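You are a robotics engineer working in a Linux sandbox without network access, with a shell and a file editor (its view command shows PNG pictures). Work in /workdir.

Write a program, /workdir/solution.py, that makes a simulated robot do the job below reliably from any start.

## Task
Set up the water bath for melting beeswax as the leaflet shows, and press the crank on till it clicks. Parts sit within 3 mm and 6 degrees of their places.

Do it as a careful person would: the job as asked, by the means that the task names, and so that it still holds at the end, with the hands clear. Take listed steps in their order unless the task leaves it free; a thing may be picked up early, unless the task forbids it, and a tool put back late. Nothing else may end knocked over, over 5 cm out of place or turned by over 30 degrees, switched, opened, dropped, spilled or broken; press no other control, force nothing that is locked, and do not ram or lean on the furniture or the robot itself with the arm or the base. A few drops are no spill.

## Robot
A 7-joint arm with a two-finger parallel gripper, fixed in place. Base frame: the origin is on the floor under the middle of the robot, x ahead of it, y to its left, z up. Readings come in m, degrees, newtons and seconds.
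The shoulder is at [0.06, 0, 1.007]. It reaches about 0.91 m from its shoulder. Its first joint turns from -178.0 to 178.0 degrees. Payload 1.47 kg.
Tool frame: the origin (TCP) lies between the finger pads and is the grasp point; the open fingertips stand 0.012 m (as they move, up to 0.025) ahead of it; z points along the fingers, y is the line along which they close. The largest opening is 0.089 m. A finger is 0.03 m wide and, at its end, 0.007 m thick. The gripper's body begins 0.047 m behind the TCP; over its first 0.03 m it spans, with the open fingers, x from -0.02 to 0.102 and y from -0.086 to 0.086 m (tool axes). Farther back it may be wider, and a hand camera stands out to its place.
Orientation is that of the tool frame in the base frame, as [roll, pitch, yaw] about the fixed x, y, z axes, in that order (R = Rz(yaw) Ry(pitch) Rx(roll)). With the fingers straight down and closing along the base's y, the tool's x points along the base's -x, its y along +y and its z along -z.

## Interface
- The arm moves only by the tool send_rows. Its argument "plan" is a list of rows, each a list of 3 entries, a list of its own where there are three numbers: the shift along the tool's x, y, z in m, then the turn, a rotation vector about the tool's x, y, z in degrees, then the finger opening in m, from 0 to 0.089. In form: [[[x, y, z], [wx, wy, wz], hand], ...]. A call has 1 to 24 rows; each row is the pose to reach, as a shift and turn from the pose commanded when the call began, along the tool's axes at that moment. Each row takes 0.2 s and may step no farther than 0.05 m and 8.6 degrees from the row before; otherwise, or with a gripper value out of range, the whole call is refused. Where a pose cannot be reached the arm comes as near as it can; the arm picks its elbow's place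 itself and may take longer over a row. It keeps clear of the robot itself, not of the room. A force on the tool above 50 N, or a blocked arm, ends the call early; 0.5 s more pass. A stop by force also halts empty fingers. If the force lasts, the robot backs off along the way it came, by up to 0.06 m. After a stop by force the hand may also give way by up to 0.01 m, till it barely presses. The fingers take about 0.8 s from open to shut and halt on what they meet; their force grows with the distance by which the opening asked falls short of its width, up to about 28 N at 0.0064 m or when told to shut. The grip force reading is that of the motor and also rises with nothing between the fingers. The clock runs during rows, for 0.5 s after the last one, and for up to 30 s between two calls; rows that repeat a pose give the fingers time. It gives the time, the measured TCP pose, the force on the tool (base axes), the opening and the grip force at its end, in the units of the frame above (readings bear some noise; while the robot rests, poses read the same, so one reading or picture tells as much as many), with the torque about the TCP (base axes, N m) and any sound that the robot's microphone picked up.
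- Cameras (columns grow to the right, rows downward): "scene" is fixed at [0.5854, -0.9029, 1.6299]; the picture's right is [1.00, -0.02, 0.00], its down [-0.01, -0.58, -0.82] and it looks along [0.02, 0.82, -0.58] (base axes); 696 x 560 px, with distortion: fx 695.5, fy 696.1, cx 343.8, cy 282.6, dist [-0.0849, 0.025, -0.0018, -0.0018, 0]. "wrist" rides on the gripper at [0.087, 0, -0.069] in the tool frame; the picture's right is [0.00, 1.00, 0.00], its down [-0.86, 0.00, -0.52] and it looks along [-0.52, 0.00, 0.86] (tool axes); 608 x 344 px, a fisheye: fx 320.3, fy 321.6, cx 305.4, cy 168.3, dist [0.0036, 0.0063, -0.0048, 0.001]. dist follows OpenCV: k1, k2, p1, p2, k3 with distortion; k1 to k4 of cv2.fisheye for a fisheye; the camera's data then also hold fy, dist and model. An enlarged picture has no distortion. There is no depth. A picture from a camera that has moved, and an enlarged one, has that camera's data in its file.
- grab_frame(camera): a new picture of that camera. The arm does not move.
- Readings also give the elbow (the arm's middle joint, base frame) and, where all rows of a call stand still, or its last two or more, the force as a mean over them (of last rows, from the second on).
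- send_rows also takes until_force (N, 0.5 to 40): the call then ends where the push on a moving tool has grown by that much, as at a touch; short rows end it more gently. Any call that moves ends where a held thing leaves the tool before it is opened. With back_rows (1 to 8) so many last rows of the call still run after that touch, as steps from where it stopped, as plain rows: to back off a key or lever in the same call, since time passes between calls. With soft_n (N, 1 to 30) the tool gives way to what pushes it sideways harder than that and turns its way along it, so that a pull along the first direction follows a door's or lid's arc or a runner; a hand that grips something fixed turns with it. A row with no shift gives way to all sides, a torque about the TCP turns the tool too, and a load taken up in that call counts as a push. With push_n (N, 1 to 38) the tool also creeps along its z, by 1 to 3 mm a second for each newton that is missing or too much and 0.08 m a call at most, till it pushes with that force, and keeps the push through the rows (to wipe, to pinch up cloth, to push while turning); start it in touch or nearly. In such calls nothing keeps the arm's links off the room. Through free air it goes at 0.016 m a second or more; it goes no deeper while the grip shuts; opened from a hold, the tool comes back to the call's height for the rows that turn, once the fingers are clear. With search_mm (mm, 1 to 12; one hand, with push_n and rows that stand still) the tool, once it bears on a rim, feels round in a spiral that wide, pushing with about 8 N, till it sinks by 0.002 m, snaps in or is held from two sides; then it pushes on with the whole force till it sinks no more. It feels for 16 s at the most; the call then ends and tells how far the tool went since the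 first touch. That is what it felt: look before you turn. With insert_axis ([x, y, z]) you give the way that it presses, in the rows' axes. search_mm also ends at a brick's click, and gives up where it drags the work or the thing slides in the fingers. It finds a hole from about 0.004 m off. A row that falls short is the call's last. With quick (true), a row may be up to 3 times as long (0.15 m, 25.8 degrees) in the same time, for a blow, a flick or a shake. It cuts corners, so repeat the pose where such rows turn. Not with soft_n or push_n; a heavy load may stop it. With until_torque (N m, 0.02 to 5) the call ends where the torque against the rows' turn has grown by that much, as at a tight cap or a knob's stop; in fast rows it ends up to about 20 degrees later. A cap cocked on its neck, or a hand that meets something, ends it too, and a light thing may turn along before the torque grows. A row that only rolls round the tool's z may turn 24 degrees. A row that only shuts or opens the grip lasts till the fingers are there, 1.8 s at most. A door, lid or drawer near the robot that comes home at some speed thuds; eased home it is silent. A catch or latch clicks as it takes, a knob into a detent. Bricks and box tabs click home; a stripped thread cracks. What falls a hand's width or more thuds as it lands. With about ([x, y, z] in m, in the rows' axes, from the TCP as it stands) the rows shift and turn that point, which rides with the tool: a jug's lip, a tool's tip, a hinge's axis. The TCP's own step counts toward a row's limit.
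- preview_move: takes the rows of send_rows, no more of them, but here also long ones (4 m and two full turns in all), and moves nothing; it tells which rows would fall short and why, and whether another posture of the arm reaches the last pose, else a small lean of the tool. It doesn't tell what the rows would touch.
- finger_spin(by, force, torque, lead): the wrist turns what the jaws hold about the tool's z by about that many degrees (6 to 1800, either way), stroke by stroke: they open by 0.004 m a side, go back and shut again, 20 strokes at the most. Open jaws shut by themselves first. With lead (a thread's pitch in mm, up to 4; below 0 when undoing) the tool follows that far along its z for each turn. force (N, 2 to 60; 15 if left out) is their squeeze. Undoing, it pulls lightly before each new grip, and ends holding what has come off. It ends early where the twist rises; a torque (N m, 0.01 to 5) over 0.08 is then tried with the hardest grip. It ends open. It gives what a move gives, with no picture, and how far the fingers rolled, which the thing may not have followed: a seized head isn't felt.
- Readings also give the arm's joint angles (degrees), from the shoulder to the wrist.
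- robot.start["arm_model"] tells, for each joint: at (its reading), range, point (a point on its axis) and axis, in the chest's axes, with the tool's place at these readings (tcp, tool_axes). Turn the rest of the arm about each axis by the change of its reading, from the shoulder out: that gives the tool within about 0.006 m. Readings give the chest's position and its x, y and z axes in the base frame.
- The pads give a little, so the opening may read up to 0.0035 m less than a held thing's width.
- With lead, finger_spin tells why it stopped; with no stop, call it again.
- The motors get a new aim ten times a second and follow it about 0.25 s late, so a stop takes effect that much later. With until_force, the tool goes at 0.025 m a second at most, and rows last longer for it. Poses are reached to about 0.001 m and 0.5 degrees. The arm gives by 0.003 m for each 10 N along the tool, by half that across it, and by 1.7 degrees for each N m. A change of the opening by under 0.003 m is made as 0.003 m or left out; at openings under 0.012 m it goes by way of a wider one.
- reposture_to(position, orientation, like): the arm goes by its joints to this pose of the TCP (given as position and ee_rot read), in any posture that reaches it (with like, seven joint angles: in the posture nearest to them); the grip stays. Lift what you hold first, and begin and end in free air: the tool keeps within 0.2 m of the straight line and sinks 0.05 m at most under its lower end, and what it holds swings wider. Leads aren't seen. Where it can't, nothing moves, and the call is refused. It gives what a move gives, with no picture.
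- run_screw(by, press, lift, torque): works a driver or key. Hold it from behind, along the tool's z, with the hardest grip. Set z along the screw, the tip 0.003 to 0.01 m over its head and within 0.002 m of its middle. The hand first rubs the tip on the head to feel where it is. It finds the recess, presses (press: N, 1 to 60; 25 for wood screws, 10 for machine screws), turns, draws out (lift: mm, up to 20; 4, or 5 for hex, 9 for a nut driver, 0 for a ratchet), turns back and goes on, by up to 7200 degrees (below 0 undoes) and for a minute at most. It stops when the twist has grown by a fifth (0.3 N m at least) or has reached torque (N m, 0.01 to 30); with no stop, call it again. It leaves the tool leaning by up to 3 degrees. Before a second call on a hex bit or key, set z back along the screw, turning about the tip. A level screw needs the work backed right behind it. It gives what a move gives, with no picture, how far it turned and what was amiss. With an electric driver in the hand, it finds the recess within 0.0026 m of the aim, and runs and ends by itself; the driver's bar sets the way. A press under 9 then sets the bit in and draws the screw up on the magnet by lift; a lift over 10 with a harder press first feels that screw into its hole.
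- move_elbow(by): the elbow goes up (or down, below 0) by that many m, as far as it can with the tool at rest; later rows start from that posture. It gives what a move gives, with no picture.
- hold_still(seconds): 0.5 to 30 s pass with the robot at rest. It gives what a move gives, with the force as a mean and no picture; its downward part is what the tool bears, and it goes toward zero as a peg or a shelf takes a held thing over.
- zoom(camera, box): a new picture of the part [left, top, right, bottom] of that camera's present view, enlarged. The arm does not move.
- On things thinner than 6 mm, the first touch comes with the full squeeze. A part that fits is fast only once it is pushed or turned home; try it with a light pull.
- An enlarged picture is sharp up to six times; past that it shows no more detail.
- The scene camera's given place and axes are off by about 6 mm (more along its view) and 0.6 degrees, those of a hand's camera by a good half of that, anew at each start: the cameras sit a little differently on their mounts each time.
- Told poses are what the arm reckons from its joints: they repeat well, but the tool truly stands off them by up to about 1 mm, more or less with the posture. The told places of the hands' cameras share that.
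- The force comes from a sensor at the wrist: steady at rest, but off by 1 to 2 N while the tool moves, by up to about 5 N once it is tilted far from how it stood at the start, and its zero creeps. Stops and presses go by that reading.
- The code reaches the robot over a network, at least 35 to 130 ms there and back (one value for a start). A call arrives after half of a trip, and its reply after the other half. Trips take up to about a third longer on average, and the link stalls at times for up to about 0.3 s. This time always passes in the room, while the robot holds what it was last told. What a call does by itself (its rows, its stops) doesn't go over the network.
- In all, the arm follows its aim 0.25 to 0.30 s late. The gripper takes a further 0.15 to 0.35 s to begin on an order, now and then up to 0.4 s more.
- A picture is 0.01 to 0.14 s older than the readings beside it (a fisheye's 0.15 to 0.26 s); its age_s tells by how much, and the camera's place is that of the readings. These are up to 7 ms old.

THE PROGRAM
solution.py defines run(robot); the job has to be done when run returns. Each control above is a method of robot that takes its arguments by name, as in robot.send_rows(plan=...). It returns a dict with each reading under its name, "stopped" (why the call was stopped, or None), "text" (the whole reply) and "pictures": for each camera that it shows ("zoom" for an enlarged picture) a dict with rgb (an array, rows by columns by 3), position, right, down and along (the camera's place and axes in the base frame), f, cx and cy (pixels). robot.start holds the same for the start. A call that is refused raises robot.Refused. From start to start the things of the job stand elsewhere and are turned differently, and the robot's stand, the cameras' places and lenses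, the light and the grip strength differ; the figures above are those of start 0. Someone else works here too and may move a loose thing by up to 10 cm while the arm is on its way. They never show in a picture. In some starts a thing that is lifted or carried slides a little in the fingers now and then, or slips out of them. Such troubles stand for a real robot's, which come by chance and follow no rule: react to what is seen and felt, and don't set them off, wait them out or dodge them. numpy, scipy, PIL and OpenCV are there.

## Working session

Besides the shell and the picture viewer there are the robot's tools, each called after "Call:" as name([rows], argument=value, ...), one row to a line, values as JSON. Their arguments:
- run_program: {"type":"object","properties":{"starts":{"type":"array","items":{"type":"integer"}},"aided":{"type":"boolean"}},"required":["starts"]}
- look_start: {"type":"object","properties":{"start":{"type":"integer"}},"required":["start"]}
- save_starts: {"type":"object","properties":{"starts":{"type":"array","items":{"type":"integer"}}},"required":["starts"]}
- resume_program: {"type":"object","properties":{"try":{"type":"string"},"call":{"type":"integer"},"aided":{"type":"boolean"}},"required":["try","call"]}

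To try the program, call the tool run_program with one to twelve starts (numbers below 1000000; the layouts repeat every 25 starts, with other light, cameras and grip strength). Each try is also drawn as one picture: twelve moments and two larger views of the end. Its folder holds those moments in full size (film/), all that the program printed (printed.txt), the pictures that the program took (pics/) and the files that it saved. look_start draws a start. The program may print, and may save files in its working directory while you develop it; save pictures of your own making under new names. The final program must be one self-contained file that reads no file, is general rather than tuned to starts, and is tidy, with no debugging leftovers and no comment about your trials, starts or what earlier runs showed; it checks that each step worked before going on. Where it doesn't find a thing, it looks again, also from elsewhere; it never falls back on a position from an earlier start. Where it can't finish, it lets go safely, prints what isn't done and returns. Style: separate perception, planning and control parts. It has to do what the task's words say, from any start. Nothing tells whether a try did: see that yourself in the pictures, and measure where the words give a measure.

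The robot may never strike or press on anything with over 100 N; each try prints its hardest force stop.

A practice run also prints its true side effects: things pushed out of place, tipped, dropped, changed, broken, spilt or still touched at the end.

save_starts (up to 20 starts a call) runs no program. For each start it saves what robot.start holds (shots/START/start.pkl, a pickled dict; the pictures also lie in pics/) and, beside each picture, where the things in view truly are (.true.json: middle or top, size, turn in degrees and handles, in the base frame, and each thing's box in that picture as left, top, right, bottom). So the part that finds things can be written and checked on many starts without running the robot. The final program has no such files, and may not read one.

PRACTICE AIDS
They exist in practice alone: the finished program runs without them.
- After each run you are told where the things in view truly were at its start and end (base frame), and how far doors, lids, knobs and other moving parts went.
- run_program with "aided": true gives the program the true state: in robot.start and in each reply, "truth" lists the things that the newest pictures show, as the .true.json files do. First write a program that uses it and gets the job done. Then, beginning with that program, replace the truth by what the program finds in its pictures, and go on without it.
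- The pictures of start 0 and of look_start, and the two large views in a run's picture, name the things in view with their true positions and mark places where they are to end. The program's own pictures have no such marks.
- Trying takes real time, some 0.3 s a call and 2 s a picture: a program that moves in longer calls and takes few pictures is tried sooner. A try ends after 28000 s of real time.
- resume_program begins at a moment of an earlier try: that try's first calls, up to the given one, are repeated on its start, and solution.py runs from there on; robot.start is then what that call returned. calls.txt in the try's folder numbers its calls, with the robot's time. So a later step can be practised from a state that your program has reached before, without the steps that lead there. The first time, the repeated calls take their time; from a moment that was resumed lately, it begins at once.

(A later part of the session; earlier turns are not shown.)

```bash
cd /workdir && cat src/e_scan.py src/f_world.py
```

```text
# ======================================================================
# Perception: searching pictures for a thing whose pose is unknown
# ======================================================================

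# How well a pixel fits a colour, from its brightness, redness and yellowness as against the board's.
COLOURS = {
    "red": lambda light, red, yellow: ramp(red, 0.2, 0.45),
    "blue": lambda light, red, yellow: ramp(-yellow, 0.15, 0.35),
    "yellow": lambda light, red, yellow: ramp(yellow, 0.08, 0.2) * ramp(-red, -0.25, -0.15),
    "white": lambda light, red, yellow: ramp(light, -0.25, 0.0) * ramp(-yellow, 0.02, 0.06),
    "dark": lambda light, red, yellow: ramp(-light, 0.25, 0.5) * ramp(-abs(red + 0.03), -0.2, -0.1),
    "wood": lambda light, red, yellow: ramp(red, 0.04, 0.12) * ramp(yellow, 0.0, 0.08),
    "plain": lambda light, red, yellow: ramp(-yellow, -0.06, 0.05) * ramp(yellow, -0.35, -0.22) * ramp(-red, -0.2, -0.1),
}


class Survey:
    """A view made ready for rating many poses at once; what is known already is blanked out."""

    def __init__(self, view, known):
        self.view, self.eye = view, view.pose[:3, 3]
        self.projection = (np.array([[view.focus, 0, view.middle[0]], [0, view.focus, view.middle[1]], [0, 0, 1]])
                           @ inverse(view.pose)[:3]).astype(np.float32)
        self.depth = np.zeros(view.rgb.shape[:2], np.float32)
        self.depth[3:-3, 3:-3] = np.inf
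        self.unexplained = np.ones(view.rgb.shape[:2], np.uint8)
        for body in [*known, *view.hand]:
            self._blank(body)
        for pixel, depth in zip(*view.project(view.links)):
            if depth > 0.05:
                cv2.circle(self.depth, pixel.astype(int).tolist(), int(LINK_SHADOW * view.focus / depth), 0, -1)
        self._edges, self._colours = {}, {}

    def _blank(self, body):
        """Notes from what depth on the body hides things, and strikes out its own edges."""
        view, pose = self.view, body.placed(self.view.tool)
        for solid in body.shape.solids if not body.shape.clear else ():
            pixels, depth = view.project(carry(pose, solid.corners))
            if (depth > 0.02).sum() > 2:
                cover = np.full_like(self.depth, np.inf)
                outline = cv2.convexHull(pixels[depth > 0.02].clip(-9999, 9999).astype(np.int32))
                cv2.fillConvexPoly(cover, outline, float(depth.max()))
                self.depth = np.minimum(self.depth, cover)
        rows = body.shape.contours(carry(inverse(pose), self.eye))
        rows = rows[~body.shape.hides(rows[:, :3], carry(inverse(pose), self.eye), 0.0002)]
        half = 0.005 if body.shape.radius > 0.2 else 0.002
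        ends, depth = view.project(carry(pose, rows[:, None, :3] + rows[:, None, 3:6] * [[-half], [half]]))
        cv2.polylines(self.unexplained, list(np.rint(ends[depth.min(1) > 0.02]).astype(np.int32)), False, 0, 5)

    def edges(self, halvings):
        """For each direction, how strong an edge runs that way near each cell of a coarser grid."""
        if halvings not in self._edges:
            maps = self.view.oriented_edges() * self.unexplained
            for _ in range(halvings):
                maps = maps[:, :maps.shape[1] // 2 * 2, :maps.shape[2] // 2 * 2]
                maps = np.maximum(maps[:, ::2], maps[:, 1::2])
                maps = np.maximum(maps[:, :, ::2], maps[:, :, 1::2])
            maps = np.stack([cv2.blur(cv2.dilate(m.astype(np.float32), None), (3, 3)) for m in maps])
            self._edges[halvings] = (maps - 0.5 * np.roll(maps, DIRECTIONS // 2, 0)).clip(0, None) / 255
        return self._edges[halvings]

    def colour(self, name):
        if name not in self._colours:
            channels = np.moveaxis(self.view.level(1)[0] - self.view.camera.beige, -1, 0)
            self._colours[name] = cv2.blur(cv2.dilate(COLOURS[name](*channels).astype(np.float32), None), (3, 3))
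        return self._colours[name]

    def _cells(self, points):
        """Rows and columns of points in homogeneous picture coordinates (along axis 1), and which are in sight."""
        depth = np.maximum(points[:, 2], 1e-3)
        row, column = ((points[:, i] / depth + 0.5).clip(0, self.view.size[i] - 1).astype(np.int32) for i in (1, 0))
        return row, column, depth < self.depth[row, column]

    def sees(self, middles, radius):
        """Which of the balls reach into the picture."""
        column, row, depth = self.projection[:, :3] @ middles.T + self.projection[:, 3:]
        (width, height), rim = self.view.size, 0.7 * radius * self.view.focus
        return (depth > 0.05) & (column > -rim) & (row > -rim) & (column < width * depth + rim) & (row < height * depth + rim)

    def colour_evidence(self, shape, poses):
        """For each pose, the summed fit of the colour spots and how many of them are in sight."""
        matrices = (self.projection @ poses).reshape(-1, 4)
        fit, count = np.zeros((2, len(poses)))
        for name, spots in shape.spots.items():
            spots = np.c_[spots, np.ones(len(spots))].astype(np.float32)
            row, column, free = self._cells((matrices @ spots.T).reshape(len(poses), 3, -1))
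            if name in shape.facing:
                free &= ((poses[:, :3, :3] @ shape.facing[name]) * (self.eye - poses[:, :3, 3])).sum(1)[:, None] > 0
            fit += (self.colour(name)[row >> 1, column >> 1] * free).sum(1)
            count += free.sum(1)
        return fit, count

    def edge_evidence(self, shape, poses, tolerance, stride):
        """For each pose, the summed edge strength under the contour points and how many of them are in sight."""
        matrices = self.projection @ poses
        halvings = int(np.clip(np.rint(np.log2(tolerance * self.view.focus / abs(matrices[:, 2, 3].mean()) / 1.5)), 0, 5))
        towards = np.einsum("nij,ni->nj", poses[:, :3, :3], self.eye - poses[:, :3, 3]) - shape.centre
        codes, which = np.unique(np.rint(unit(towards) * 4 + 4).astype(int) @ [81, 9, 1], return_inverse=True)
        sketches = np.stack([shape.sketch((code // 81 - 4, code // 9 % 9 - 4, code % 9 - 4)) for code in codes])
        rows = np.ascontiguousarray(np.swapaxes(sketches[:, ::stride, :6], 1, 2), np.float32)[which]
        points, along = matrices[..., :3] @ rows[:, :3] + matrices[..., 3:], matrices[..., :3] @ rows[:, 3:]
        tangent = along[:, :2] * points[:, 2:] - points[:, :2] * along[:, 2:]
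        direction = np.rint(np.arctan2(tangent[:, 1], tangent[:, 0]) * (DIRECTIONS / np.pi)).astype(np.int32)
        (row, column, free), maps = self._cells(points), self.edges(halvings)
        strength = maps[direction % DIRECTIONS, np.minimum(row >> halvings, maps.shape[1] - 1),
                        np.minimum(column >> halvings, maps.shape[2] - 1)]
        return (strength * free).sum(1) * stride, free.sum(1) * stride


def rate_poses(shape, poses, surveys, tolerance, stride=1):
    """How well each pose fits the pictures, from 0 to 1: first by colour and then, where that fits, by edges."""
    if len(poses) > 10000:
        return np.concatenate([rate_poses(shape, batch, surveys, tolerance, stride)
                               for batch in np.array_split(poses, len(poses) // 5000)])
    poses = poses.astype(np.float32)
    middles = poses[:, :3, :3] @ shape.centre + poses[:, :3, 3]
    sights = [(survey, np.flatnonzero(survey.sees(middles, shape.radius))) for survey in surveys]
    colour, edges = np.zeros((2, 2, len(poses)))
    for survey, seen in sights:
        if len(seen):
            colour[:, seen] += survey.colour_evidence(shape, poses[seen])
    colour = colour[0] / (colour[1] + 0.5)
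    for survey, seen in sights:
        seen = seen[colour[seen] > 0.2]
        if len(seen):
            edges[:, seen] += survey.edge_evidence(shape, poses[seen], tolerance, stride)
    return edges[0] / (edges[1] + 30) * (0.5 + 0.5 * colour)


def distinct(shape, poses, ratings, count, apart):
    """Indices of the best poses that differ from one another by more than a turn about the shape's own axis."""
    marks = carry(poses, np.array([Z * shape.low[2], Z * shape.high[2], shape.centre, *shape.spots.get("dark", [])[:1]]))
    chosen, ratings = [], ratings.copy()
    while len(chosen) < count and ratings.max() > 0:
        chosen.append(ratings.argmax())
        ratings[np.linalg.norm(marks - marks[chosen[-1]], axis=2).max(1) < apart] = 0
    return chosen


def polish(shape, pose, surveys, spread, tolerances):
    """Random local search from a coarse pose; returns the best pose and its rating."""
    random, seeds = np.random.default_rng(0), pose[None]
    for tolerance in tolerances:
        poses = seeds[random.integers(len(seeds), size=400)]
        twists = random.normal(size=(400, 6)) * spread * tolerance / tolerances[0]
        twists[0] = 0
        middles = carry(poses, shape.centre[None])[:, 0] + twists[:, :3]
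        poses[:, :3, :3] = rotation(twists[:, 3:]) @ poses[:, :3, :3]
        poses[:, :3, 3] = middles - poses[:, :3, :3] @ shape.centre
        ratings = rate_poses(shape, poses, surveys, tolerance)
        seeds = poses[np.argsort(-ratings)[:6]]
    return seeds[0], ratings.max()


def resting(shape, turn, places):
    """Poses of a shape that lies, turned so, with its middle over each of the places."""
    return frames(turn, places - turn @ shape.centre * [1, 1, 0] - Z * (shape.corners @ turn[2]).min())


def scan(shape, turns, places, surveys, step, spread, count=8):
    """The likeliest poses, with their ratings, of a shape that lies in one of the turns on one of the places."""
    poses = np.concatenate([resting(shape, turn, places).astype(np.float32) for turn in turns])
    poses = poses[np.argsort(-rate_poses(shape, poses, surveys, step, 3))[:max(500, len(poses) // 30)]]
    poses = poses[distinct(shape, poses, rate_poses(shape, poses, surveys, 0.8 * step), count, 2 * step)]
    if not len(poses):
        return []
    tolerances = step * np.array([0.8, 0.6, 0.45, 0.3, 0.22])
    poses = frames(rotation(rotation_vector(poses[:, :3, :3])), poses[:, :3, 3])
    poses, ratings = map(np.array, zip(*[polish(shape, pose, surveys, spread, tolerances) for pose in poses]))
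    best = distinct(shape, poses, ratings * (ratings > 0.7 * ratings.max()), 3, 0.004)
    return list(zip(poses[best], ratings[best]))


TABLE_HEIGHT = 0.74


def find_board(view):
    """The board, or None: the oblong that is yellower inside than outside all along its rim."""
    rim = rectangle(330, 160, 10, spacing=45.0)
    outward = 0.016 * np.cross(rim[:, 3:6], Z)
    places = np.array([(x, y, TABLE_HEIGHT) for x in np.arange(0.1, 0.95, 0.012) for y in np.arange(-0.8, 0.8, 0.012)
                       if 0.35 < np.hypot(x, y) < 0.95], np.float32)
    yellow, best = np.ascontiguousarray(view.level(1)[0][..., 2]), (0.0, None)
    for turn in (about(Z, degrees) for degrees in range(0, 180, 3)):
        inner, outer = (sample(yellow, view.project(places[:, None] + (rim[:, :3] + shift) @ turn.T)[0] / 2)
                        for shift in (-outward, outward))
        alike = np.abs(inner - np.median(inner, axis=1, keepdims=True)) < 0.05
        shares = (ramp(inner - outer, 0.015, 0.05) * alike).mean(1)
        if shares.max() > best[0]:
            best = shares.max(), frame(turn, places[shares.argmax()])
    share, pose = best
    if share < 0.3:
        return None
    if pose[:3, 1] @ pose[:3, 3] < 0:
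        pose = pose @ frame(about(Z, 180))
    board = Body("board", SHAPES["board"], pose)
    hunt(board, [view], [], doubt(0.008, 0.2, 1.5, 0.003))
    return board


def board_colour(board, views):
    """The board's colour as the camera of these views sees it."""
    spots = carry(board.pose, np.array(grid_of(range(-300, 301, 20), range(-140, 141, 20), 10)) * MM)
    pixels = [(view, view.project(spots)[0]) for view in views]
    return np.median(np.vstack([sample(view.level(1)[0], at / 2)[view.inside(at)] for view, at in pixels]), axis=0)
# ======================================================================
# Perception: what stands where
# ======================================================================

BOARD_THICKNESS = 0.01

# The directions of a thing that may point down while it lies still, the usual ones first.
RESTS = {"stand": [[-Z]], "pan": [[-Z], [Y, X]], "holder": [[-Z]], "cover": [[-Z], [(0.08, 0, 1)]],
         "tealight": [[-Z], [Z, X]], "lid": [[-Z], [(0.36, 0, -0.93), Z]], "beaker": [[-Z], [X]],
         "paddle": [[-Z], [(1, 1, 0), (1, 1, 0.3)]],
         "crank": [[(0.09, 1, 0), (0.09, -1, 0), -Z], [(-0.2, 0, 1), (0.09, 1, 0.4), (0.09, -1, 0.4),
                                                       (0.09, 1, -0.4), (0.09, -1, -0.4)]],
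         "thermometer": [[X, (1, 0, -0.3)], [(1, 0, -0.5), (1, 0, 0.3), Z]]}

# The least share of a thing's contours that has to lie on edges of the pictures.
LEAST_AGREEMENT = collections.defaultdict(lambda: 0.48, beaker=0.3, holder=0.4, pan=0.45, tealight=0.42)

# How a held part may be off in the tool's axes: as it was gripped, and after a slide between the pads.
GRIP_DOUBT = np.r_[0.0012, 0.0005, 0.001, np.radians([1.0, 2.0, 1.5])]
SLIDE_DOUBT = np.r_[0.005, 0.001, 0.005, np.radians([2.0, 8.0, 3.0])]


def rest_turns(name, downs, degrees):
    """Orientations of a thing that rests in one of the given ways, turned about the vertical in steps."""
    turns = []
    for down in unit(downs):
        tip = about(X, 180) if down[2] > 0.999 else turn_onto(down, -Z)
        period = SYMMETRY[name] if abs(down[2]) > 0.999 else 360
        turns += [about(Z, yaw) @ tip for yaw in np.arange(0, max(period, 1), degrees)]
    return turns


def align_camera(camera, body, views, spread):
    """Corrects a camera's mount so that its views show a known body where it is."""
    seen = body.moved(body.pose, body.held)
    hunt(seen, views, [], spread, rounds=3)
    view = views[0]
    error = inverse(view.told) @ body.placed(view.tool) @ inverse(seen.placed(view.tool)) @ view.pose
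    camera.error = np.r_[error[:3, 3], rotation_vector(error[:3, :3])]


def alike(name, pose, like):
    """Of the poses in which a thing looks the same, the one that is turned least from another."""
    if not SYMMETRY[name]:
        return unspun(pose, like)
    return min(spun(pose, np.arange(0, 360, SYMMETRY[name])), key=lambda turned_pose: pose_gap(turned_pose, like)[1])


class World:
    """The things on the table as far as they have been found, and which of them make up the bath so far."""

    def __init__(self):
        self.bodies, self.table, self.installed = {}, TABLE_HEIGHT, ["stand"]

    def __getitem__(self, name):
        return self.bodies[name]

    def add(self, body):
        self.bodies[body.name] = body

    def standing(self, without=()):
        return [body for body in self.bodies.values() if not body.held and body.name not in without]

    def others(self, name):
        return [body for body in self.bodies.values() if body.name != name]

    @contextlib.contextmanager
    def supposing(self, body):
        """For a while, takes the body as being there."""
        before = self.bodies.get(body.name)
        self.add(body)
        try:
            yield body
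        finally:
            del self.bodies[body.name]
            if before is not None:
                self.add(before)

    def fenced(self):
        """For a while, takes as full all the room over the board that things not yet found may fill."""
        return self.supposing(Body("fence", FENCE_SHAPE, self["board"].pose))

    @property
    def load(self):
        return next((body for body in self.bodies.values() if body.held), None)

    @property
    def landmark(self):
        """The topmost large part of the bath, by which the whole of it is tracked."""
        return [name for name in ("stand", "pan", "cover") if name in self.installed][-1]

    def update(self, body):
        """Takes over a thing's new pose; the bath goes along with its landmark."""
        if body.name == self.landmark:
            old = self[body.name].pose
            change = levelled(alike(body.name, body.pose, old)) @ inverse(levelled(old))
            for name in self.installed:
                self[name].pose = change @ self[name].pose
        self.add(body)

    def seat(self, name):
        """Where a part belongs; as the leaflet has it, whatever can turn lines up with the cover."""
        seat, parent = SEATS[name], self[SEATS[name].parent]
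        lines_up_with = self["cover"] if seat.parent in ("beaker", "paddle") else parent
        origin = carry(parent.pose, np.array([seat.x, 0, seat.z]) * MM)
        return frame(levelled(lines_up_with.pose)[:3, :3], origin)

    def goals(self, name):
        return spun(self.seat(name), SEATS[name].turns or range(0, 360, 15))

    def nearest_goal(self, name, pose):
        if not SYMMETRY[name]:
            return unspun(self.seat(name), pose)
        return min(self.goals(name), key=lambda goal: pose_gap(goal, pose)[1])

    def misfit(self, name):
        """By how much (m, degrees) a part is off its place."""
        body = self[name]
        goal = body.moved(self.nearest_goal(name, body.pose))
        return float(np.linalg.norm(body.centre - goal.centre)), pose_gap(body.pose, goal.pose)[1]

    def ground(self, points):
        """The points dropped onto the board or the table."""
        local = carry(inverse(self["board"].pose), points)
        on_board = (np.abs(local[:, :2]) < self["board"].shape.high[:2]).all(1)
        return np.c_[points[:, :2], self.table + BOARD_THICKNESS * on_board]

    def stands_level(self, body):
        return not body.held and tilt(body.pose) < 5 and abs(body.pose[2, 3] - self.table - BOARD_THICKNESS) < 0.003

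    def places(self, step, near=None, radius=0.0):
        """A grid of places on and round the board, or near a point."""
        if near is None:
            grid = np.stack(np.meshgrid(np.arange(-0.44, 0.44, step), np.arange(-0.22, 0.2, step), [0.0]), -1)
            return self.ground(carry(self["board"].pose, grid.reshape(-1, 3)))
        grid = np.stack(np.meshgrid(*[np.arange(-radius, radius, step)] * 2, [0.0]), -1).reshape(-1, 3)
        return self.ground(near + grid[np.linalg.norm(grid, axis=1) < radius])

    def gap(self, body):
        """The distance from a body to whatever is nearest; below zero where they overlap."""
        skin = body.shape.skin(max(0.003, body.shape.radius / 14))
        return clearance(body.pose[None], np.c_[skin, np.zeros(len(skin))], self.standing([body.name]), self.table)[0]

    def spread(self, body, shift):
        """The doubt about a standing body's pose, given that about its place."""
        turn = np.degrees(shift / body.shape.radius)
        if self.stands_level(body) or body.name in ("pan", "cover") and body.name in self.installed:
            return doubt(shift, 0.1, turn, 0.0004)
        return doubt(shift, turn, lift=0.7 * shift)

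    def fit(self, body, views, spread):
        """A copy of the body drawn onto the pictures' edges from within the spread, and its agreement."""
        fitted, scene = body.moved(body.pose, body.held), self.others(body.name)
        hunt(fitted, views, scene, spread)
        share = settle(fitted, views, scene, spread)
        return fitted.moved(alike(body.name, fitted.pose, body.pose), body.held), share

    def track(self, name, views):
        """Looks for a thing close to where it is thought to be; returns whether it is there."""
        body = self[name]
        spreads = (GRIP_DOUBT, SLIDE_DOUBT) if body.held else (self.spread(body, 0.0012), self.spread(body, 0.005))
        (near, near_share), (far, far_share) = (self.fit(body, views, spread) for spread in spreads)
        body, share = (far, far_share) if far_share > near_share + 0.04 else (near, near_share)
        if share > LEAST_AGREEMENT[name]:
            self.update(body)
        return share > LEAST_AGREEMENT[name]

    def seems_moved(self, name, views):
        """Whether the views show a thing's place without the thing."""
        body, scene = self[name], self.others(name)
        views = [view for view in views if share_in_sight(body, view, scene) > 0.5]
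        if not views:
            return False
        return settle(body.moved(body.pose), views, scene, self.spread(body, 0.001)) < LEAST_AGREEMENT[name]

    def match_load(self, names, views):
        """Fits the held part and the named things together, so that they are right as against each other."""
        free = [(self.load, GRIP_DOUBT)] + [(self[name], self.spread(self[name], 0.0007)) for name in names]
        before = [body.pose for body, _ in free]
        adjust(free, [], views, list(self.bodies.values()), [], FINE_BLURS)
        for (body, _), pose in zip(free, before):
            body.pose = alike(body.name, body.pose, pose)

    def find(self, name, views, near=None, radius=0.0):
        """Searches the views for a thing that lies on the board or the table; returns its body or None."""
        shape, surveys = SHAPES[name], [Survey(view, self.others(name)) for view in views]
        step = float(np.clip(shape.radius / 6, 0.005, 0.009))
        degrees = min(15.0, np.degrees(1.3 * step / shape.radius))
        lean = 1.0 if shape.radius > 0.05 else 7.0
        for downs in RESTS[name]:
            found = []
            for pose, rating in scan(shape, rest_turns(name, downs, degrees), self.places(step, near, radius), surveys,
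                                     step, doubt(0.5 * step, lean, 0.5 * degrees, 0.003)):
                body, share = self.fit(Body(name, shape, pose), views, doubt(0.0015, 0.5 * lean, 0.15 * degrees))
                if share > LEAST_AGREEMENT[name] and abs(self.gap(body)) < 0.0045:
                    found.append((share + 0.5 * rating, body))
            if found:
                return max(found, key=lambda item: item[0])[1]
        return None

    def set_down(self, body):
        """Stands a body that is all but level exactly on the board."""
        if self.stands_level(body):
            top = [[*body.centre[:2], self.table + BOARD_THICKNESS]]
            body.pose = resting(body.shape, levelled(body.pose)[:3, :3], np.array(top))[0]

    def calibrate(self, eyes, views):
        """Works out both cameras' true mounts from views of the fingers and the board."""
        board = self["board"]
        wrist, scene = ([view for view in views if view.camera is camera] for camera in (eyes.wrist, eyes.scene))
        align_camera(eyes.wrist, hand_body(wrist[0].opening), wrist, doubt(0.004, 0.02))
        hunt(board, wrist, [], doubt(0.012, 0.02, 1.0, 0.005), rounds=3)
        align_camera(eyes.scene, board, scene, doubt(0.012, 0.4, 1.0, 0.008))
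        self.refine(eyes, views, ["board"], [0.002, 0.0015, 0.001, 0.001])
        self.level_board(board.centre[2] + BOARD_THICKNESS / 2)
        eyes.wrist.beige, eyes.scene.beige = board_colour(board, wrist), board_colour(board, scene)

    def refine(self, eyes, views, names, blurs):
        """Adjusts the cameras and the named things together."""
        free = [(self[name], doubt(0.005, 0.1 if name == "board" else 2, 1)) for name in names if name in self.bodies]
        hand = hand_body(next(view.opening for view in views if view.camera is eyes.wrist))
        adjust(free, [hand], views, self.standing(), [eyes.wrist, eyes.scene], blurs)

    def level_board(self, top):
        """Lays the board flat with its top at that height; the leaflet stands behind it."""
        board = self["board"]
        self.table = top - BOARD_THICKNESS
        board.pose = levelled(frame(board.pose[:3, :3], [*board.centre[:2], self.table]))
        self.add(Body("leaflet", SHAPES["leaflet"], board.pose @ frame(origin=0.1945 * Y)))
```

```bash
cd /workdir && cat src/g_plan.py src/h_grasp.py
```

```text
# ======================================================================
# Planning: reach, room and routes
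# ======================================================================

class Kinematics:
    """The arm with its elbow straight up, kept well inside its joints' ranges."""

    LOW = np.radians([-170, -100, 0, 39, -125, -5, -166])
    HIGH = np.radians([170, 110, 0, 172, 125, 168, 166])

    def __init__(self, start):
        model, chest = start["arm_model"], frame(np.transpose(start["chest axes"]), start["chest position"])
        self.points, self.axes = carry(chest, model["point"]), unit(model["axis"] @ chest[:3, :3].T)
        self.tool = chest @ frame(rotation(rotation_vector(np.transpose(model["tool_axes"]))), model["tcp"])
        self.given, self.shoulder = np.radians(model["at"]), self.points[1]

    def forward(self, angles):
        """Tool poses, joint axes and points on these axes, for rows of joint angles."""
        turn, shift = np.tile(np.eye(3), (len(angles), 1, 1)), np.zeros((len(angles), 3))
        axes, points = [], []
        for axis, point, change in zip(self.axes, self.points, (angles - self.given).T):
            axes.append(turn @ axis)
            points.append(turn @ point + shift)
            turn = turn @ rotation(change[:, None] * axis)
            shift = points[-1] - turn @ point
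        return frames(turn, shift) @ self.tool, np.stack(axes, 1), np.stack(points, 1)

    def solve(self, tools):
        """Joint angles for a stack of tool poses, and which of the poses they reach."""
        offset = tools[:, :3, 3] - 0.2 * tools[:, :3, 2] - self.shoulder
        outward = unit(offset * [1, 1, 0])
        swing = np.arctan2(outward[:, 1], outward[:, 0])
        roll = np.arctan2((tools[:, :3, 1] * outward).sum(1), (tools[:, :3, 0] * outward).sum(1))
        angles = np.tile(np.radians([0.0, 10, 0, 95, 0, 65, 0]), (len(tools), 1))
        angles[:, 0], angles[:, 6] = swing, -roll
        todo, reached = np.arange(len(tools)), np.zeros(len(tools), bool)
        for _ in range(20):
            poses, axes, points = self.forward(angles[todo])
            miss = np.c_[tools[todo, :3, 3] - poses[:, :3, 3],
                         0.25 * rotation_vector(tools[todo, :3, :3] @ np.swapaxes(poses[:, :3, :3], 1, 2))]
            reached[todo] = np.linalg.norm(miss, axis=1) < 0.0007
            rates = np.concatenate([np.cross(axes, poses[:, None, :3, 3] - points), 0.25 * axes], 2)
            rates[:, 2] = 0
            step = (rates @ np.linalg.solve(np.swapaxes(rates, 1, 2) @ rates + 1e-4 * np.eye(6), miss[..., None]))[..., 0]
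            step /= np.maximum(1, np.abs(step).max(1, keepdims=True) / 0.5)
            angles[todo] = (angles[todo] + step).clip(self.LOW, self.HIGH)
            todo = todo[~reached[todo]]
            if not len(todo):
                break
        return angles, reached

    def strain(self, tools):
        """How awkward each pose is for the arm; infinite where it is out of reach."""
        angles, reached = self.solve(tools)
        elbow, twist, bend, roll = np.degrees(angles[:, 3:]).T
        strain = (ramp(-elbow, -62, -39) ** 2 + ramp(abs(twist), 30, 125) ** 2 + ramp(-bend, -35, 5) ** 2
                  + 0.15 * ramp(abs(roll), 0, 166) + 0.6 * ramp(abs(roll), 135, 166))
        return np.where(reached, strain, np.inf)

    def links(self, angles):
        """Middles of spheres that fill the arm from the shoulder to the hand."""
        tools, _, points = self.forward(angles)
        knots = [points[:, 1], points[:, 3], points[:, 4], carry(tools, [[0, 0, -0.25]])[:, 0], points[:, 6]]
        return np.stack([a + (b - a) * share for a, b, count in zip(knots, knots[1:], (5, 7, 1, 2))
                         for share in np.arange(1, count + 1) / count], 1)


@functools.lru_cache(maxsize=None)
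def hand_probe(opening, spacing=0.004):
    """Points on the hand's skin, each with the extra room that it should keep."""
    fingers = finger_shape(opening).skin(spacing)
    rest = np.vstack([palm_shape(opening).skin(2.5 * spacing), CAMERA_SHAPE.skin(2.5 * spacing)])
    return np.vstack([np.c_[fingers, np.zeros(len(fingers))], np.c_[rest, np.full(len(rest), 0.004)]])


def probe_for(opening, load=None):
    probe = hand_probe(round(opening, 3))
    if load is None:
        return probe
    skin = carry(load.pose, load.shape.skin(max(0.003, load.shape.radius / 14)))
    return np.vstack([probe, np.c_[skin, np.zeros(len(skin))]])


def clearance(tools, probe, bodies, table, reach=0.03):
    """For each tool pose, the least room between the probe and the table or a body, capped at reach."""
    points = carry(tools.astype(np.float32), probe[:, :3].astype(np.float32)).reshape(-1, 3)
    room, (x, y, z) = points[:, 2] - table, np.ascontiguousarray(points.T)
    for body in bodies:
        corners = carry(body.pose, body.shape.corners)
        low, high = corners.min(0) - reach, corners.max(0) + reach
        near = np.flatnonzero((z < high[2]) & (x > low[0]) & (x < high[0]) & (y > low[1]) & (y < high[1]))
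        if len(near):
            room[near] = np.minimum(room[near], body.shape.distance(carry(inverse(body.pose), points[near]), reach))
    return (np.minimum(room, reach).reshape(len(tools), -1) - probe[:, 3]).min(1)


class Router:
    """Finds ways for the hand between the things on the table."""

    MARGIN = 0.02

    def __init__(self, kinematics, world):
        self.kinematics, self.world = kinematics, world

    def room(self, tools, probe, without=()):
        return clearance(tools, probe, self.world.standing(without), self.world.table)

    def arm_is_clear(self, tools):
        """Whether the arm reaches each pose with its links off the things."""
        angles, reached = self.kinematics.solve(tools)
        links = self.kinematics.links(angles)
        room = clearance(frames(np.eye(3), links.reshape(-1, 3)), np.zeros((1, 4)), self.world.standing(),
                         self.world.table, 0.1)
        return reached & (room.reshape(len(tools), -1).min(1) > LINK_RADIUS + 0.01)

    def route(self, start, goal, probe):
        """A free path between two poses that rises no higher than it has to, or None."""
        ends = np.array([start, goal])
        room_at_ends = self.room(ends, probe)
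        for pull in (0.0, 0.04, 0.08, 0.13, 0.19):
            path = self._sweep(start, goal, pull)
            length = np.r_[0, np.cumsum(step_lengths(path, 1.0, 500.0))]
            need = np.minimum(self.MARGIN, np.minimum(room_at_ends[0] + 0.4 * length,
                                                      room_at_ends[1] + 0.4 * (length[-1] - length)) - 0.001)
            path = self._lifted(path, length, need, probe)
            if path is not None:
                path = np.concatenate([[start], straight_path(start, path[0]), path[1:], straight_path(path[-1], goal)])
                if self.arm_is_clear(path[2:]).all() and self.room(path, probe).min() >= need.min() - 0.001:
                    return path
        return None

    def _sweep(self, start, goal, pull):
        """Draws in towards the shoulder, crosses while turning the way that the last joint allows, and goes out."""
        first, last = (shifted(pose, pull * unit((self.kinematics.shoulder - pose[:3, 3]) * [1, 1, 0]))
                       for pose in (start, goal))
        change = np.degrees(np.diff(self.kinematics.solve(np.array([first, last]))[0], axis=0)[0])
        spin = change[0] - change[6]
        spin += wrap(heading(last[:3, 1]) - heading(first[:3, 1]) - spin)
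        lean = rotation_vector(first[:3, :3].T @ about(Z, -spin) @ last[:3, :3])
        count = int(max(np.linalg.norm(last[:3, 3] - first[:3, 3]) / 0.02, abs(spin) / 7, np.linalg.norm(lean) / 0.1)) + 1
        shares = np.arange(1, count + 1)[:, None] / count
        crossing = frames(about(Z, spin * shares) @ first[:3, :3] @ rotation(lean * shares),
                          first[:3, 3] + (last[:3, 3] - first[:3, 3]) * shares)
        if not pull:
            return np.concatenate([[start], crossing])
        return np.concatenate([[start], straight_path(start, first), crossing, straight_path(last, goal)])

    def _lifted(self, path, length, need, probe):
        """The path raised wherever it lacks room, or None if that doesn't help."""
        lifts, tight = np.zeros(len(path)), np.arange(len(path))
        for _ in range(16):
            tight = tight[self.room(shifted(path[tight], lifts[tight, None] * Z), probe) < need[tight]]
            if not len(tight):
                apart = (np.abs(length[:, None] - length) - 0.03).clip(0, None)
                return shifted(path, (lifts - 1.2 * apart).max(1)[:, None] * Z)
            lifts[tight] += 0.015
        return None

    def viewpoint(self, target, distance, look, roll, opening=OPEN):
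        """A tool pose from which the wrist camera sees the target about along `look`.

        roll is the wished angle (degrees) of the camera round the hand, from the side away from the shoulder."""
        aims = [about(Z, azimuth) @ about(Y, 180 - tilt) @ about(Z, spin)
                for tilt in (4, 15, 26, 37, 48, 59) for azimuth in range(0, 360, 20) for spin in range(0, 360, 20)]
        aims = np.array(aims)
        tools = frames(aims @ about(X, -8), target - distance * aims[:, :, 2]) @ inverse(WRIST_CAMERA)
        outward = heading(target - self.kinematics.shoulder)
        rolls = wrap(np.degrees(np.arctan2(tools[:, 1, 0], tools[:, 0, 0])) - outward)
        cost = np.arccos((aims[:, :, 2] @ unit(look)).clip(-1, 1)) * 4 + np.abs(rolls - roll) / 60
        cost += 5 * ramp(tools[:, 2, 2], -0.8, -0.3)
        cost += self.kinematics.strain(tools)
        for index in np.argsort(cost)[:np.isfinite(cost).sum()]:
            tool = tools[index:index + 1]
            if self.room(tool, probe_for(opening))[0] > self.MARGIN and self.arm_is_clear(tool)[0]:
                return tool[0]
        return None
# ======================================================================
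# Planning: how to take a part and how to put it down
# ======================================================================

APPROACH = 0.05     # the hand comes in and leaves along its fingers by this much
LIFT = 0.025        # a part is lifted, and waits over its place, this far clear
LEAST_ROOM = 0.0012
MOST_LEAN = 78.0
AWKWARD = 6.0       # the cost from which on a transfer is worth avoiding

# pose: the part as it lies; grip: the tool in the part's frame; rise: how far it is lifted; goal: where it goes.
Transfer = collections.namedtuple("Transfer", "pose grip width rise goal cost")

# Poses that a part may go to, what speaks against each, and how deep it goes in there.
Target = collections.namedtuple("Target", "goals costs depth")


def opening_round(width):
    return min(OPEN, width + 0.012)


def opening_to_release(width):
    return min(OPEN, max(width + 0.008, 0.014))


@functools.lru_cache(maxsize=None)
def grips_of(hold, flips):
    """Tool poses in the part's frame that pinch it at the hold, and what speaks against each."""
    contact = np.linspace((hold.x, hold.y, hold.low), (hold.x, hold.y, hold.high), 21) * MM
    tip, grips, costs = fingertip(hold.width * MM), [], []
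    for flip, lean in itertools.product(flips, np.arange(-150, 151, 7.5)):
        turn = about(Z, hold.azimuth + 90 + flip) @ about(Y, 180 + lean)
        for depth, side in itertools.product((1, 2.5, 4, 5.5, 7, 10, 14), (-10, -5, 0, 5, 10) if abs(lean) > 20 else (0,)):
            grip = frame(turn, contact[10] - turn @ (side * MM, 0, tip - depth * MM))
            across, _, along = carry(inverse(grip), contact).T
            bite = np.minimum(0.015 - np.abs(across), np.minimum(tip - along, along - tip + 0.038))
            length = (bite > 0.001).mean() * (hold.high - hold.low)
            if length > 6 and bite.max() > 0.003:
                grips.append(grip)
                costs.append(hold.cost + 1.5 * (1 - min(length, 18) / 18) + 1.5 * ramp(-bite.max(), -0.007, -0.003)
                             + 20 * abs(across[bite > 0.001].mean()))
    return np.array(grips), np.array(costs)


def lean_of(tools):
    return 180 - tilt(tools)


def lean_cost(tools):
    return np.where(lean_of(tools) < MOST_LEAN, 0.7 * (lean_of(tools) / 45) ** 2, np.inf)


class Planner:
    """Chooses grips that work both where a part lies and where it is to go."""

    def __init__(self, kinematics, world):
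        self.kinematics, self.world, self.router = kinematics, world, Router(kinematics, world)

    def outward(self, points):
        return unit((points - self.kinematics.shoulder) * [1, 1, 0])

    def seat_target(self, name):
        """A part's place in the bath. The thermometer needs its socket within reach and the crank out of its way."""
        goals = self.world.goals(name)
        costs = np.zeros(len(goals))
        if name == "cover":
            costs = 6 * ramp(goals[:, :3, 0] @ self.outward(goals[0, :3, 3]), -0.1, 0.6)
        if name == "crank":
            costs = np.array([{0: 1.5, 180: 0.5}.get(turn, 0.0) for turn in SEATS[name].turns])
        return Target(goals, costs, SEATS[name].depth * MM)

    def parking_target(self, name, down):
        """Free poses on the board, turned every way, for a part that rests with the given direction down."""
        shape, board = SHAPES[name], self.world["board"]
        spots = carry(board.pose, np.array(grid_of(range(-280, 281, 28), range(-120, 121, 24), 10)) * MM)
        obstacles, skin = self.world.standing([name, "board"]), shape.skin(max(0.004, shape.radius / 8))
        reach = np.linalg.norm((spots - self.kinematics.shoulder)[:, :2], axis=1)
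        goals, costs = [], []
        for yaw in range(0, 360, 30):
            poses = resting(shape, about(Z, yaw) @ rest_turns(name, [down], 360)[0], spots)
            rim = (board.shape.high[:2] - np.abs(carry(inverse(board.pose) @ poses, skin)[..., :2])).min((1, 2))
            room = clearance(poses, np.c_[skin, np.zeros(len(skin))], obstacles, -np.inf, 0.09)
            cost = np.where(np.minimum(rim, room) > 0.012,
                            3 * np.abs(reach - 0.57) + 15 * (0.09 - room) + ramp(-rim, -0.05, -0.01), np.inf)
            best = distinct(shape, poses, 1 / (1 + cost), 2, 0.08)
            goals.extend(poses[best])
            costs.extend(cost[best])
        return Target(np.reshape(goals, (-1, 4, 4)), np.array(costs), 0.0)

    def return_target(self, plan, name):
        """Free poses on the board for a part that rests about as it lay or in one of its usual ways."""
        downs = RESTS[name][0] + [min(itertools.chain(*RESTS[name]), key=lambda down: unit(down) @ plan.pose[2, :3])]
        goals, costs, _ = zip(*(self.parking_target(name, down) for down in downs))
        goals = np.concatenate(goals)
        if not SYMMETRY[name]:
            return Target(np.concatenate([spun(goal, range(0, 360, 30)) for goal in goals]),
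                          np.repeat(np.concatenate(costs), 12), 0.0)
        return Target(goals, np.concatenate(costs), 0.0)

    def next_move(self, name):
        """The transfer that takes a part to its place or, where that is better, to a stopover; and which it is."""
        body, target = self.world[name], self.seat_target(name)
        direct = self.transfer(body, target)
        if direct is not None and direct.cost < AWKWARD:
            return direct, True
        detour = self.stopover(body, target, direct.cost + 1.5 if direct else np.inf)
        return detour or direct, detour is None

    def crank_turn(self, degrees):
        """A grip on the crank's hub and the tool's path that turn it by that much, or by a part of it; or None."""
        crank = self.world["crank"]
        for share in (1.0, 0.5, 0.25):
            arc = spun(levelled(crank.pose), np.linspace(0, share * degrees, 25))
            plan = self.transfer(crank, Target(arc[-1:], 0.0, 0.0), HUB_HOLDS, limit=AWKWARD - 2 * share)
            if plan is not None and self.router.arm_is_clear(arc @ plan.grip).all():
                rolls = self.kinematics.solve(arc @ plan.grip)[0][:, 6]
                if np.abs(np.diff(rolls)).max() < 1:
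                    return plan
        return None

    def crank_press(self):
        """The pose at which the shut fingertips touch the top of the crank's hub, or None."""
        crank = self.world["crank"]
        turns = np.array([about(Z, azimuth) @ about(Y, 180 + lean)
                          for azimuth in range(0, 360, 30) for lean in range(-40, 41, 10)])
        corners = finger_shape(0.0).corners @ np.swapaxes(turns, 1, 2)
        lowest = corners[..., 2:] < corners[..., 2:].min(1, keepdims=True) + 1e-4
        tools = frames(turns, carry(crank.pose, HUB_TOP * Z) - (corners * lowest).sum(1) / lowest.sum(1))
        costs = self._costs(shifted(tools, 0.005 * Z), LIFT, [(0.0, ())])
        return tools[costs.argmin()] if np.isfinite(costs.min()) else None

    def stopover(self, body, target, limit=np.inf):
        """A transfer to a place on the board from which the part can go on to the target, or None."""
        best = None
        for down in RESTS[body.name][0]:
            parking = self.parking_target(body.name, down)
            if self.transfer(body, parking, limit=limit) is None:
                continue
            for goal, cost in zip(parking.goals, parking.costs):
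                with self.world.supposing(body.moved(goal)) as parked:
                    onward = self.transfer(parked, target, limit=limit - cost - 1)
                first = onward and self.transfer(body, Target(goal[None], cost + onward.cost, 0.0), limit=limit)
                if first:
                    best, limit = first, first.cost - 0.3
        return best

    def transfer(self, body, target, holds=None, limit=np.inf):
        """The best way, costing less than the limit, to move the body to the target; or None."""
        name, is_round, best = body.name, not SYMMETRY[body.name], None
        poses = spun(body.pose, heading(body.pose[2, :2]) + np.arange(0, 360, 15)) if is_round else body.pose[None]
        rise = self._rise(body)
        for hold in (holds or HOLDS[name]) if len(target.goals) else ():
            (grips, costs), width = grips_of(hold, (0,) if is_round else (0, 180)), hold.width * MM
            least = (costs + lean_cost(poses @ grips[:, None]).min(1)
                     + (lean_cost(target.goals @ grips[:, None]) + target.costs).min(1))
            order = np.argsort(least)
            for batch in np.array_split(order, len(order) * max(len(poses), 8) // 600 + 1):
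                batch = batch[least[batch] < limit]
                picks = costs[batch, None] + self._costs(poses @ grips[batch, None], rise,
                                                         [(opening_round(width), ()), (width, [name])])
                useful = picks.min(1, initial=np.inf) < limit
                batch, picks = batch[useful], picks[useful]
                places = target.costs + self._place_costs(name, target.goals @ grips[batch, None], width, target.depth)
                for _ in range(12 * bool(len(batch))):
                    index = (picks.min(1) + places.min(1)).argmin()
                    pick, place = picks[index].argmin(), places[index].argmin()
                    plan = Transfer(poses[pick], grips[batch[index]], width, rise, target.goals[place],
                                    picks[index, pick] + places[index, place])
                    if plan.cost >= limit:
                        break
                    if not self.can_take(name, plan):
                        picks[index, pick] = np.inf
                    elif not self.can_leave(name, plan.goal @ plan.grip, width, target.depth):
                        places[index, place] = np.inf
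                    else:
                        best, limit = plan, plan.cost - 0.05
        return best

    def best_goal(self, load, width, target):
        """The best of the target's goals for a part that is in the hand already, or None."""
        tools = target.goals @ inverse(load.pose)
        costs = target.costs + self._place_costs(load.name, tools, width, target.depth)
        for index in np.argsort(costs)[:np.isfinite(costs).sum()]:
            if self.can_leave(load.name, tools[index], width, target.depth):
                return target.goals[index]
        return None

    def _rise(self, body):
        """How far a part has to be lifted to come clear of what it sits in."""
        heights = np.arange(LIFT, 0.13, 0.01)
        bath = [self.world[name] for name in self.world.installed if name != body.name]
        skin = body.shape.skin(max(0.003, body.shape.radius / 14))
        room = clearance(shifted(np.tile(body.pose, (len(heights), 1, 1)), heights[:, None] * Z),
                         np.c_[skin, np.zeros(len(skin))], bath, -np.inf)
        return heights[np.argmax(room >= min(0.012, room.max()))]

    def _place_costs(self, name, tools, width, depth):
        return self._costs(tools, depth + LIFT, [(opening_to_release(width), [name]), (width, [name])])

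    def _costs(self, tools, rise, hands):
        """What speaks against each of an array of tool poses: lean, strain and lack of room for the given hands."""
        flat = tools.reshape(-1, 4, 4)
        costs, room = lean_cost(flat), np.full(len(flat), np.inf)
        for height in (rise, 0.0):
            live = np.flatnonzero(np.isfinite(costs))
            if len(live):
                costs[live] += 0.6 * self.kinematics.strain(shifted(flat[live], height * Z))
        for opening, without in hands:
            live = np.flatnonzero(np.isfinite(costs) & (room > LEAST_ROOM))
            for batch in np.array_split(live, len(live) // 500 + 1) if len(live) else ():
                probe = hand_probe(round(opening, 3), 0.009)
                room[batch] = np.minimum(room[batch], self.router.room(flat[batch], probe, without))
        costs += np.where(room > LEAST_ROOM, 2.0 * ramp(-room, -0.005, -LEAST_ROOM) ** 2, np.inf)
        return costs.reshape(tools.shape[:-2])

    def _is_free(self, start, end, opening, without, room):
        path = np.concatenate([[start], straight_path(start, end, 0.01)])
        return (self.router.room(path, probe_for(opening), without).min() > room - 0.0005
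                and self.router.arm_is_clear(path[[0, -1]]).all())

    def can_take(self, name, plan, room=LEAST_ROOM):
        tool = plan.pose @ plan.grip
        return (self._is_free(backed(tool, APPROACH), tool, opening_round(plan.width), (), room)
                and self._is_free(tool, shifted(tool, plan.rise * Z), plan.width, [name], room))

    def can_leave(self, name, tool, width, depth, room=LEAST_ROOM):
        """Whether the hand can lower a part to that pose, let go of it and draw back."""
        return (self._is_free(shifted(tool, (depth + LIFT) * Z), tool, width, [name], room)
                and self._is_free(tool, backed(tool, APPROACH), opening_to_release(width), [name], room))
```

```bash
cd /workdir && cat src/i_arm.py src/j_observe.py
```

```text
# ======================================================================
# Control: moving the arm and taking pictures
# ======================================================================

class Trouble(Exception):
    """A step went wrong; it may be tried again."""


class Arm:
    """Moves the tool along poses in the base frame; keeps the newest readings and the pose that it aims at."""

    def __init__(self, robot):
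        self.robot, self.reading, self.opening, self.clicks = robot, robot.start, OPEN, 0
        self.aim = self.tool

    @property
    def tool(self):
        turn = Rotation.from_euler("xyz", self.reading["ee_rot"], degrees=True).as_matrix()
        return frame(turn, self.reading["position"])

    @property
    def width(self):
        return self.reading["gripper_width"]

    def _call(self, control, **arguments):
        try:
            self.reading = getattr(self.robot, control)(**arguments)
        except self.robot.Refused as refusal:
            raise Trouble(f"the robot refused a move: {refusal}") from refusal
        self.clicks += "click" in self.reading["text"]

    def send(self, poses, **options):
        """One call of rows; returns whether it ran to its end."""
        steps = inverse(self.aim) @ np.asarray(poses)
        turns = np.degrees(rotation_vector(steps[:, :3, :3]))
        plan = [[shift.tolist(), turn.tolist(), float(self.opening)] for shift, turn in zip(steps[:, :3, 3], turns)]
        self._call("send_rows", plan=plan, **options)
        done = not self.reading["stopped"] and "out of reach" not in self.reading["text"]
        self.aim = poses[-1] if done else self.tool
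        return done

    def follow(self, path, step=0.035, degrees=7.5, **options):
        """Goes along the path; returns whether its end was reached."""
        poses = paced(np.array([self.aim, *path]), step, degrees)
        return all(self.send(chunk, **options) for chunk in np.array_split(poses, -(-len(poses) // 24)))

    def set_opening(self, opening):
        self.opening = opening
        self.send([self.aim] * 2)

    def rest(self, seconds=0.6):
        self._call("hold_still", seconds=seconds)
        self.aim = self.tool

    def reposture(self, tool, angles):
        orientation = Rotation.from_matrix(tool[:3, :3]).as_euler("xyz", degrees=True)
        self._call("reposture_to", position=tool[:3, 3].tolist(), orientation=orientation.tolist(),
                   like=np.degrees(angles).tolist())
        self.aim = self.tool


class Eyes:
    """Takes enlarged pictures of places in the base frame."""

    def __init__(self, arm, kinematics):
        self.arm, self.kinematics, pictures = arm, kinematics, arm.robot.start["pictures"]
        self.wrist = Camera("wrist", pictures["wrist"], doubt(0.004, 0.4), doubt(0.0003, 0.03))
        self.scene = Camera("scene", pictures["scene"], doubt(0.008, 0.7), doubt(0.001, 0.01))
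        self.scene_pose = camera_pose(pictures["scene"])

    def look(self, camera, centre=None, radius=0.0):
        """A view of the ball round the centre, or of all that the camera sees; None if it is out of sight."""
        box = np.r_[0, 0, camera.size]
        if centre is not None:
            pose = twisted(self.arm.tool @ WRIST_CAMERA if camera is self.wrist else self.scene_pose, camera.error)
            local = carry(inverse(pose), centre)
            rim = camera.pixels(local + radius * np.array([X, -X, Y, -Y]))
            box = np.r_[rim.min(0), rim.max(0)].clip(0, np.tile(camera.size, 2))
            if local[2] < 0.03 or (box[2:] - box[:2]).min() < 16:
                return None
        picture = self.arm.robot.zoom(camera=camera.name, box=[int(edge) for edge in box])["pictures"]["zoom"]
        links = self._links()
        return View(picture, camera, self.arm.tool, self.arm.width, links if camera is self.scene else links[:0])

    def share_blocked(self, centre, radius):
        """How much of a level square round the centre the arm hides from the scene camera."""
        points = centre + radius * np.array(grid_of(*[np.linspace(-1, 1, 12)] * 2, 0))
        hand = [hand_body(self.arm.width), CAMERA_BODY]
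        return hidden_by(hand, self._links(), self.arm.tool, self.scene_pose[:3, 3], points).mean()

    def _links(self):
        return self.kinematics.links(np.radians([self.arm.reading["joint angles"]]))[0]
class Pilot:
    """Takes the hand, and what it holds, through free air."""

    def __init__(self, arm, router, world):
        self.arm, self.router, self.world = arm, router, world

    def travel(self, goal):
        load = self.world.load
        path = self.router.route(self.arm.tool, goal, probe_for(self.arm.width if load else self.arm.opening, load))
        if path is None:
            raise Trouble("there is no free way for the hand")
        if not self.arm.follow(path[1:]):
            raise Trouble(f"the arm stopped on its way ({self.arm.reading['stopped']})")

    def rise(self):
        """Lifts the hand straight up, as far as the arm allows, till it is higher than any loose thing."""
        tool, world = self.arm.tool, self.world
        lowest = carry(tool, probe_for(self.arm.width, world.load)[:, :3])[:, 2].min()
        height = world.table + FENCE_SHAPE.high[2] + self.router.MARGIN - lowest
        path = straight_path(tool, shifted(tool, height * Z), 0.01)
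        path = path[np.cumprod(self.router.kinematics.solve(path)[1]).astype(bool)]
        if height > 0 and len(path):
            self.arm.follow(path, 0.02)

    def go_home(self, swing):
        """Raises the hand in front of the shoulder, with the elbow up, facing that way (degrees)."""
        kinematics = self.router.kinematics
        home = frame(about(Z, swing) @ about(Y, 180) @ about(Z, 180),
                     kinematics.shoulder * [1, 1, 0] + about(Z, swing) @ (0.42, 0, TABLE_HEIGHT + 0.36))
        self.arm.reposture(home, kinematics.solve(home[None])[0][0])


class Observer:
    """Takes the cameras to the things and keeps the world up to date."""

    # Where the wrist camera surveys the board: x and y on it, the slant of the look and the roll of the hand.
    STATIONS = [(0.26, -0.1, (0.3, 0.1), -40), (0.25, 0.07, (-0.1, 0.3), 20), (0.0, 0.06, (0.25, 0.25), 70),
                (0.0, -0.11, (-0.3, 0.0), 0), (-0.23, -0.1, (0.1, -0.1), -70), (-0.23, 0.07, (-0.25, 0.25), -10)]
    LARGE, SMALL = ["stand", "cover", "tealight", "lid"], ["pan", "paddle", "crank", "holder", "beaker", "thermometer"]

    def __init__(self, arm, eyes, pilot, world):
        self.arm, self.eyes, self.pilot, self.world = arm, eyes, pilot, world

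    def survey(self):
        """Finds the board, calibrates the cameras and finds all things on the board."""
        world, eyes = self.world, self.eyes
        world.add(self._board())
        world.level_board(TABLE_HEIGHT + BOARD_THICKNESS)
        self.pilot.go_home(heading(world["board"].centre - self.pilot.router.kinematics.shoulder))
        views = self._tour(self.STATIONS)
        views.append(eyes.look(eyes.wrist, self.arm.tool[:3, 3], 0.06))
        world.calibrate(eyes, views)
        self._collect(self.LARGE, views)
        world.refine(eyes, views, self.LARGE, (0.0015,) + FINE_BLURS)
        if "stand" in world.bodies:
            world.level_board(world["stand"].pose[2, 3])
        self._collect(self.SMALL, views)
        for body in world.standing():
            world.set_down(body)
        for name in ["stand", *SEATS]:
            if name not in world.bodies:
                self.search(name)

    def _board(self):
        for swing in (None, 0, 50, -50):
            if swing is not None:
                self.pilot.go_home(swing)
                self.arm.rest()
            for camera in (self.eyes.scene, self.eyes.wrist):
                board = find_board(self.eyes.look(camera))
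                if board is not None:
                    return board
        raise Trouble("the board isn't to be seen")

    def _collect(self, names, views):
        for name in names:
            body = self.world.find(name, views)
            if body is not None:
                self.world.add(body)

    def _tour(self, stations):
        """Wrist views from the stations, and of the scene camera's tiles those that the arm blocks least."""
        board, views, tiles = self.world["board"].pose, [], {}
        with self.world.fenced():
            for x, y, slant, roll in stations:
                view = self._look_from(carry(board, (x, y, 0.02)), 0.19, 0.34, board[:3, :3] @ (*slant, -1), roll)
                views += [view] * (view is not None)
                for index, centre in enumerate(self._tile_centres()):
                    blocked = self.eyes.share_blocked(centre, 0.16)
                    if index not in tiles or blocked < tiles[index][0] - 0.05:
                        tiles[index] = blocked, self.eyes.look(self.eyes.scene, centre, 0.23)
        return views + [view for _, view in tiles.values() if view is not None]

    def _look_from(self, target, radius, distance, look, roll):
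        tool = self.pilot.router.viewpoint(target, distance, look, roll)
        if tool is None:
            return None
        self.arm.opening = OPEN
        self.pilot.travel(tool)
        self.arm.rest()
        return self.eyes.look(self.eyes.wrist, target, radius)

    def _tile_centres(self):
        return carry(self.world["board"].pose, [(x, -0.01, 0.03) for x in (-0.24, 0.0, 0.24)])

    def tiles(self):
        views = [self.eyes.look(self.eyes.scene, centre, 0.23) for centre in self._tile_centres()]
        return [view for view in views if view is not None]

    def glance(self, centre, radius):
        """Both cameras' views of a place, from where the hand is."""
        self.arm.rest()
        views = [self.eyes.look(self.eyes.wrist, centre, radius), self.eyes.look(self.eyes.scene, centre, max(radius, 0.11))]
        return [view for view in views if view is not None]

    def confirm(self, name):
        """Whether a thing is where it is thought to be; brings its pose up to date."""
        body = self.world[name]
        centre = carry(body.placed(self.arm.tool), body.shape.centre)
        return self.world.track(name, self.glance(centre, body.shape.radius + 0.025))

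    def check_table(self):
        """Finds again whatever has been moved."""
        world, views = self.world, self.tiles()
        for name in [world.landmark] + [body.name for body in world.standing(["board", "leaflet", *world.installed])]:
            if world.seems_moved(name, views):
                self.search(name, views)

    def look_round(self):
        """All that the cameras see from where the hand is."""
        self.arm.rest()
        return self.tiles() + [self.eyes.look(self.eyes.wrist)]

    def search(self, name, views=(), near=None):
        """Looks for a thing: first round its last place, from more and more sides, and then all over the board."""
        world, views = self.world, list(views)
        old = world.bodies.pop(name, None)
        near = old.centre if near is None and old is not None else near
        body = world.find(name, views, near, 0.13) if views and near is not None else None
        if body is None and near is not None and world.load is None:
            self.pilot.rise()
            outward = unit((near - self.pilot.router.kinematics.shoulder) * [1, 1, 0])
            with world.fenced():
                for azimuth in (-70, 70):
                    view = self._look_from(near, 0.15, 0.3, 0.4 * about(Z, azimuth) @ outward - Z, -0.5 * azimuth)
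                    views += [view] * (view is not None) + self.glance(near, 0.16)[-1:]
            body = world.find(name, views, near, 0.15)
        if body is None and world.load is None:
            body = world.find(name, views + self._tour([(x, y, (-a, b), -roll) for x, y, (a, b), roll in self.STATIONS]))
        if body is None:
            raise Trouble(f"the {name} isn't to be seen")
        world.set_down(body)
        world.add(body)
```

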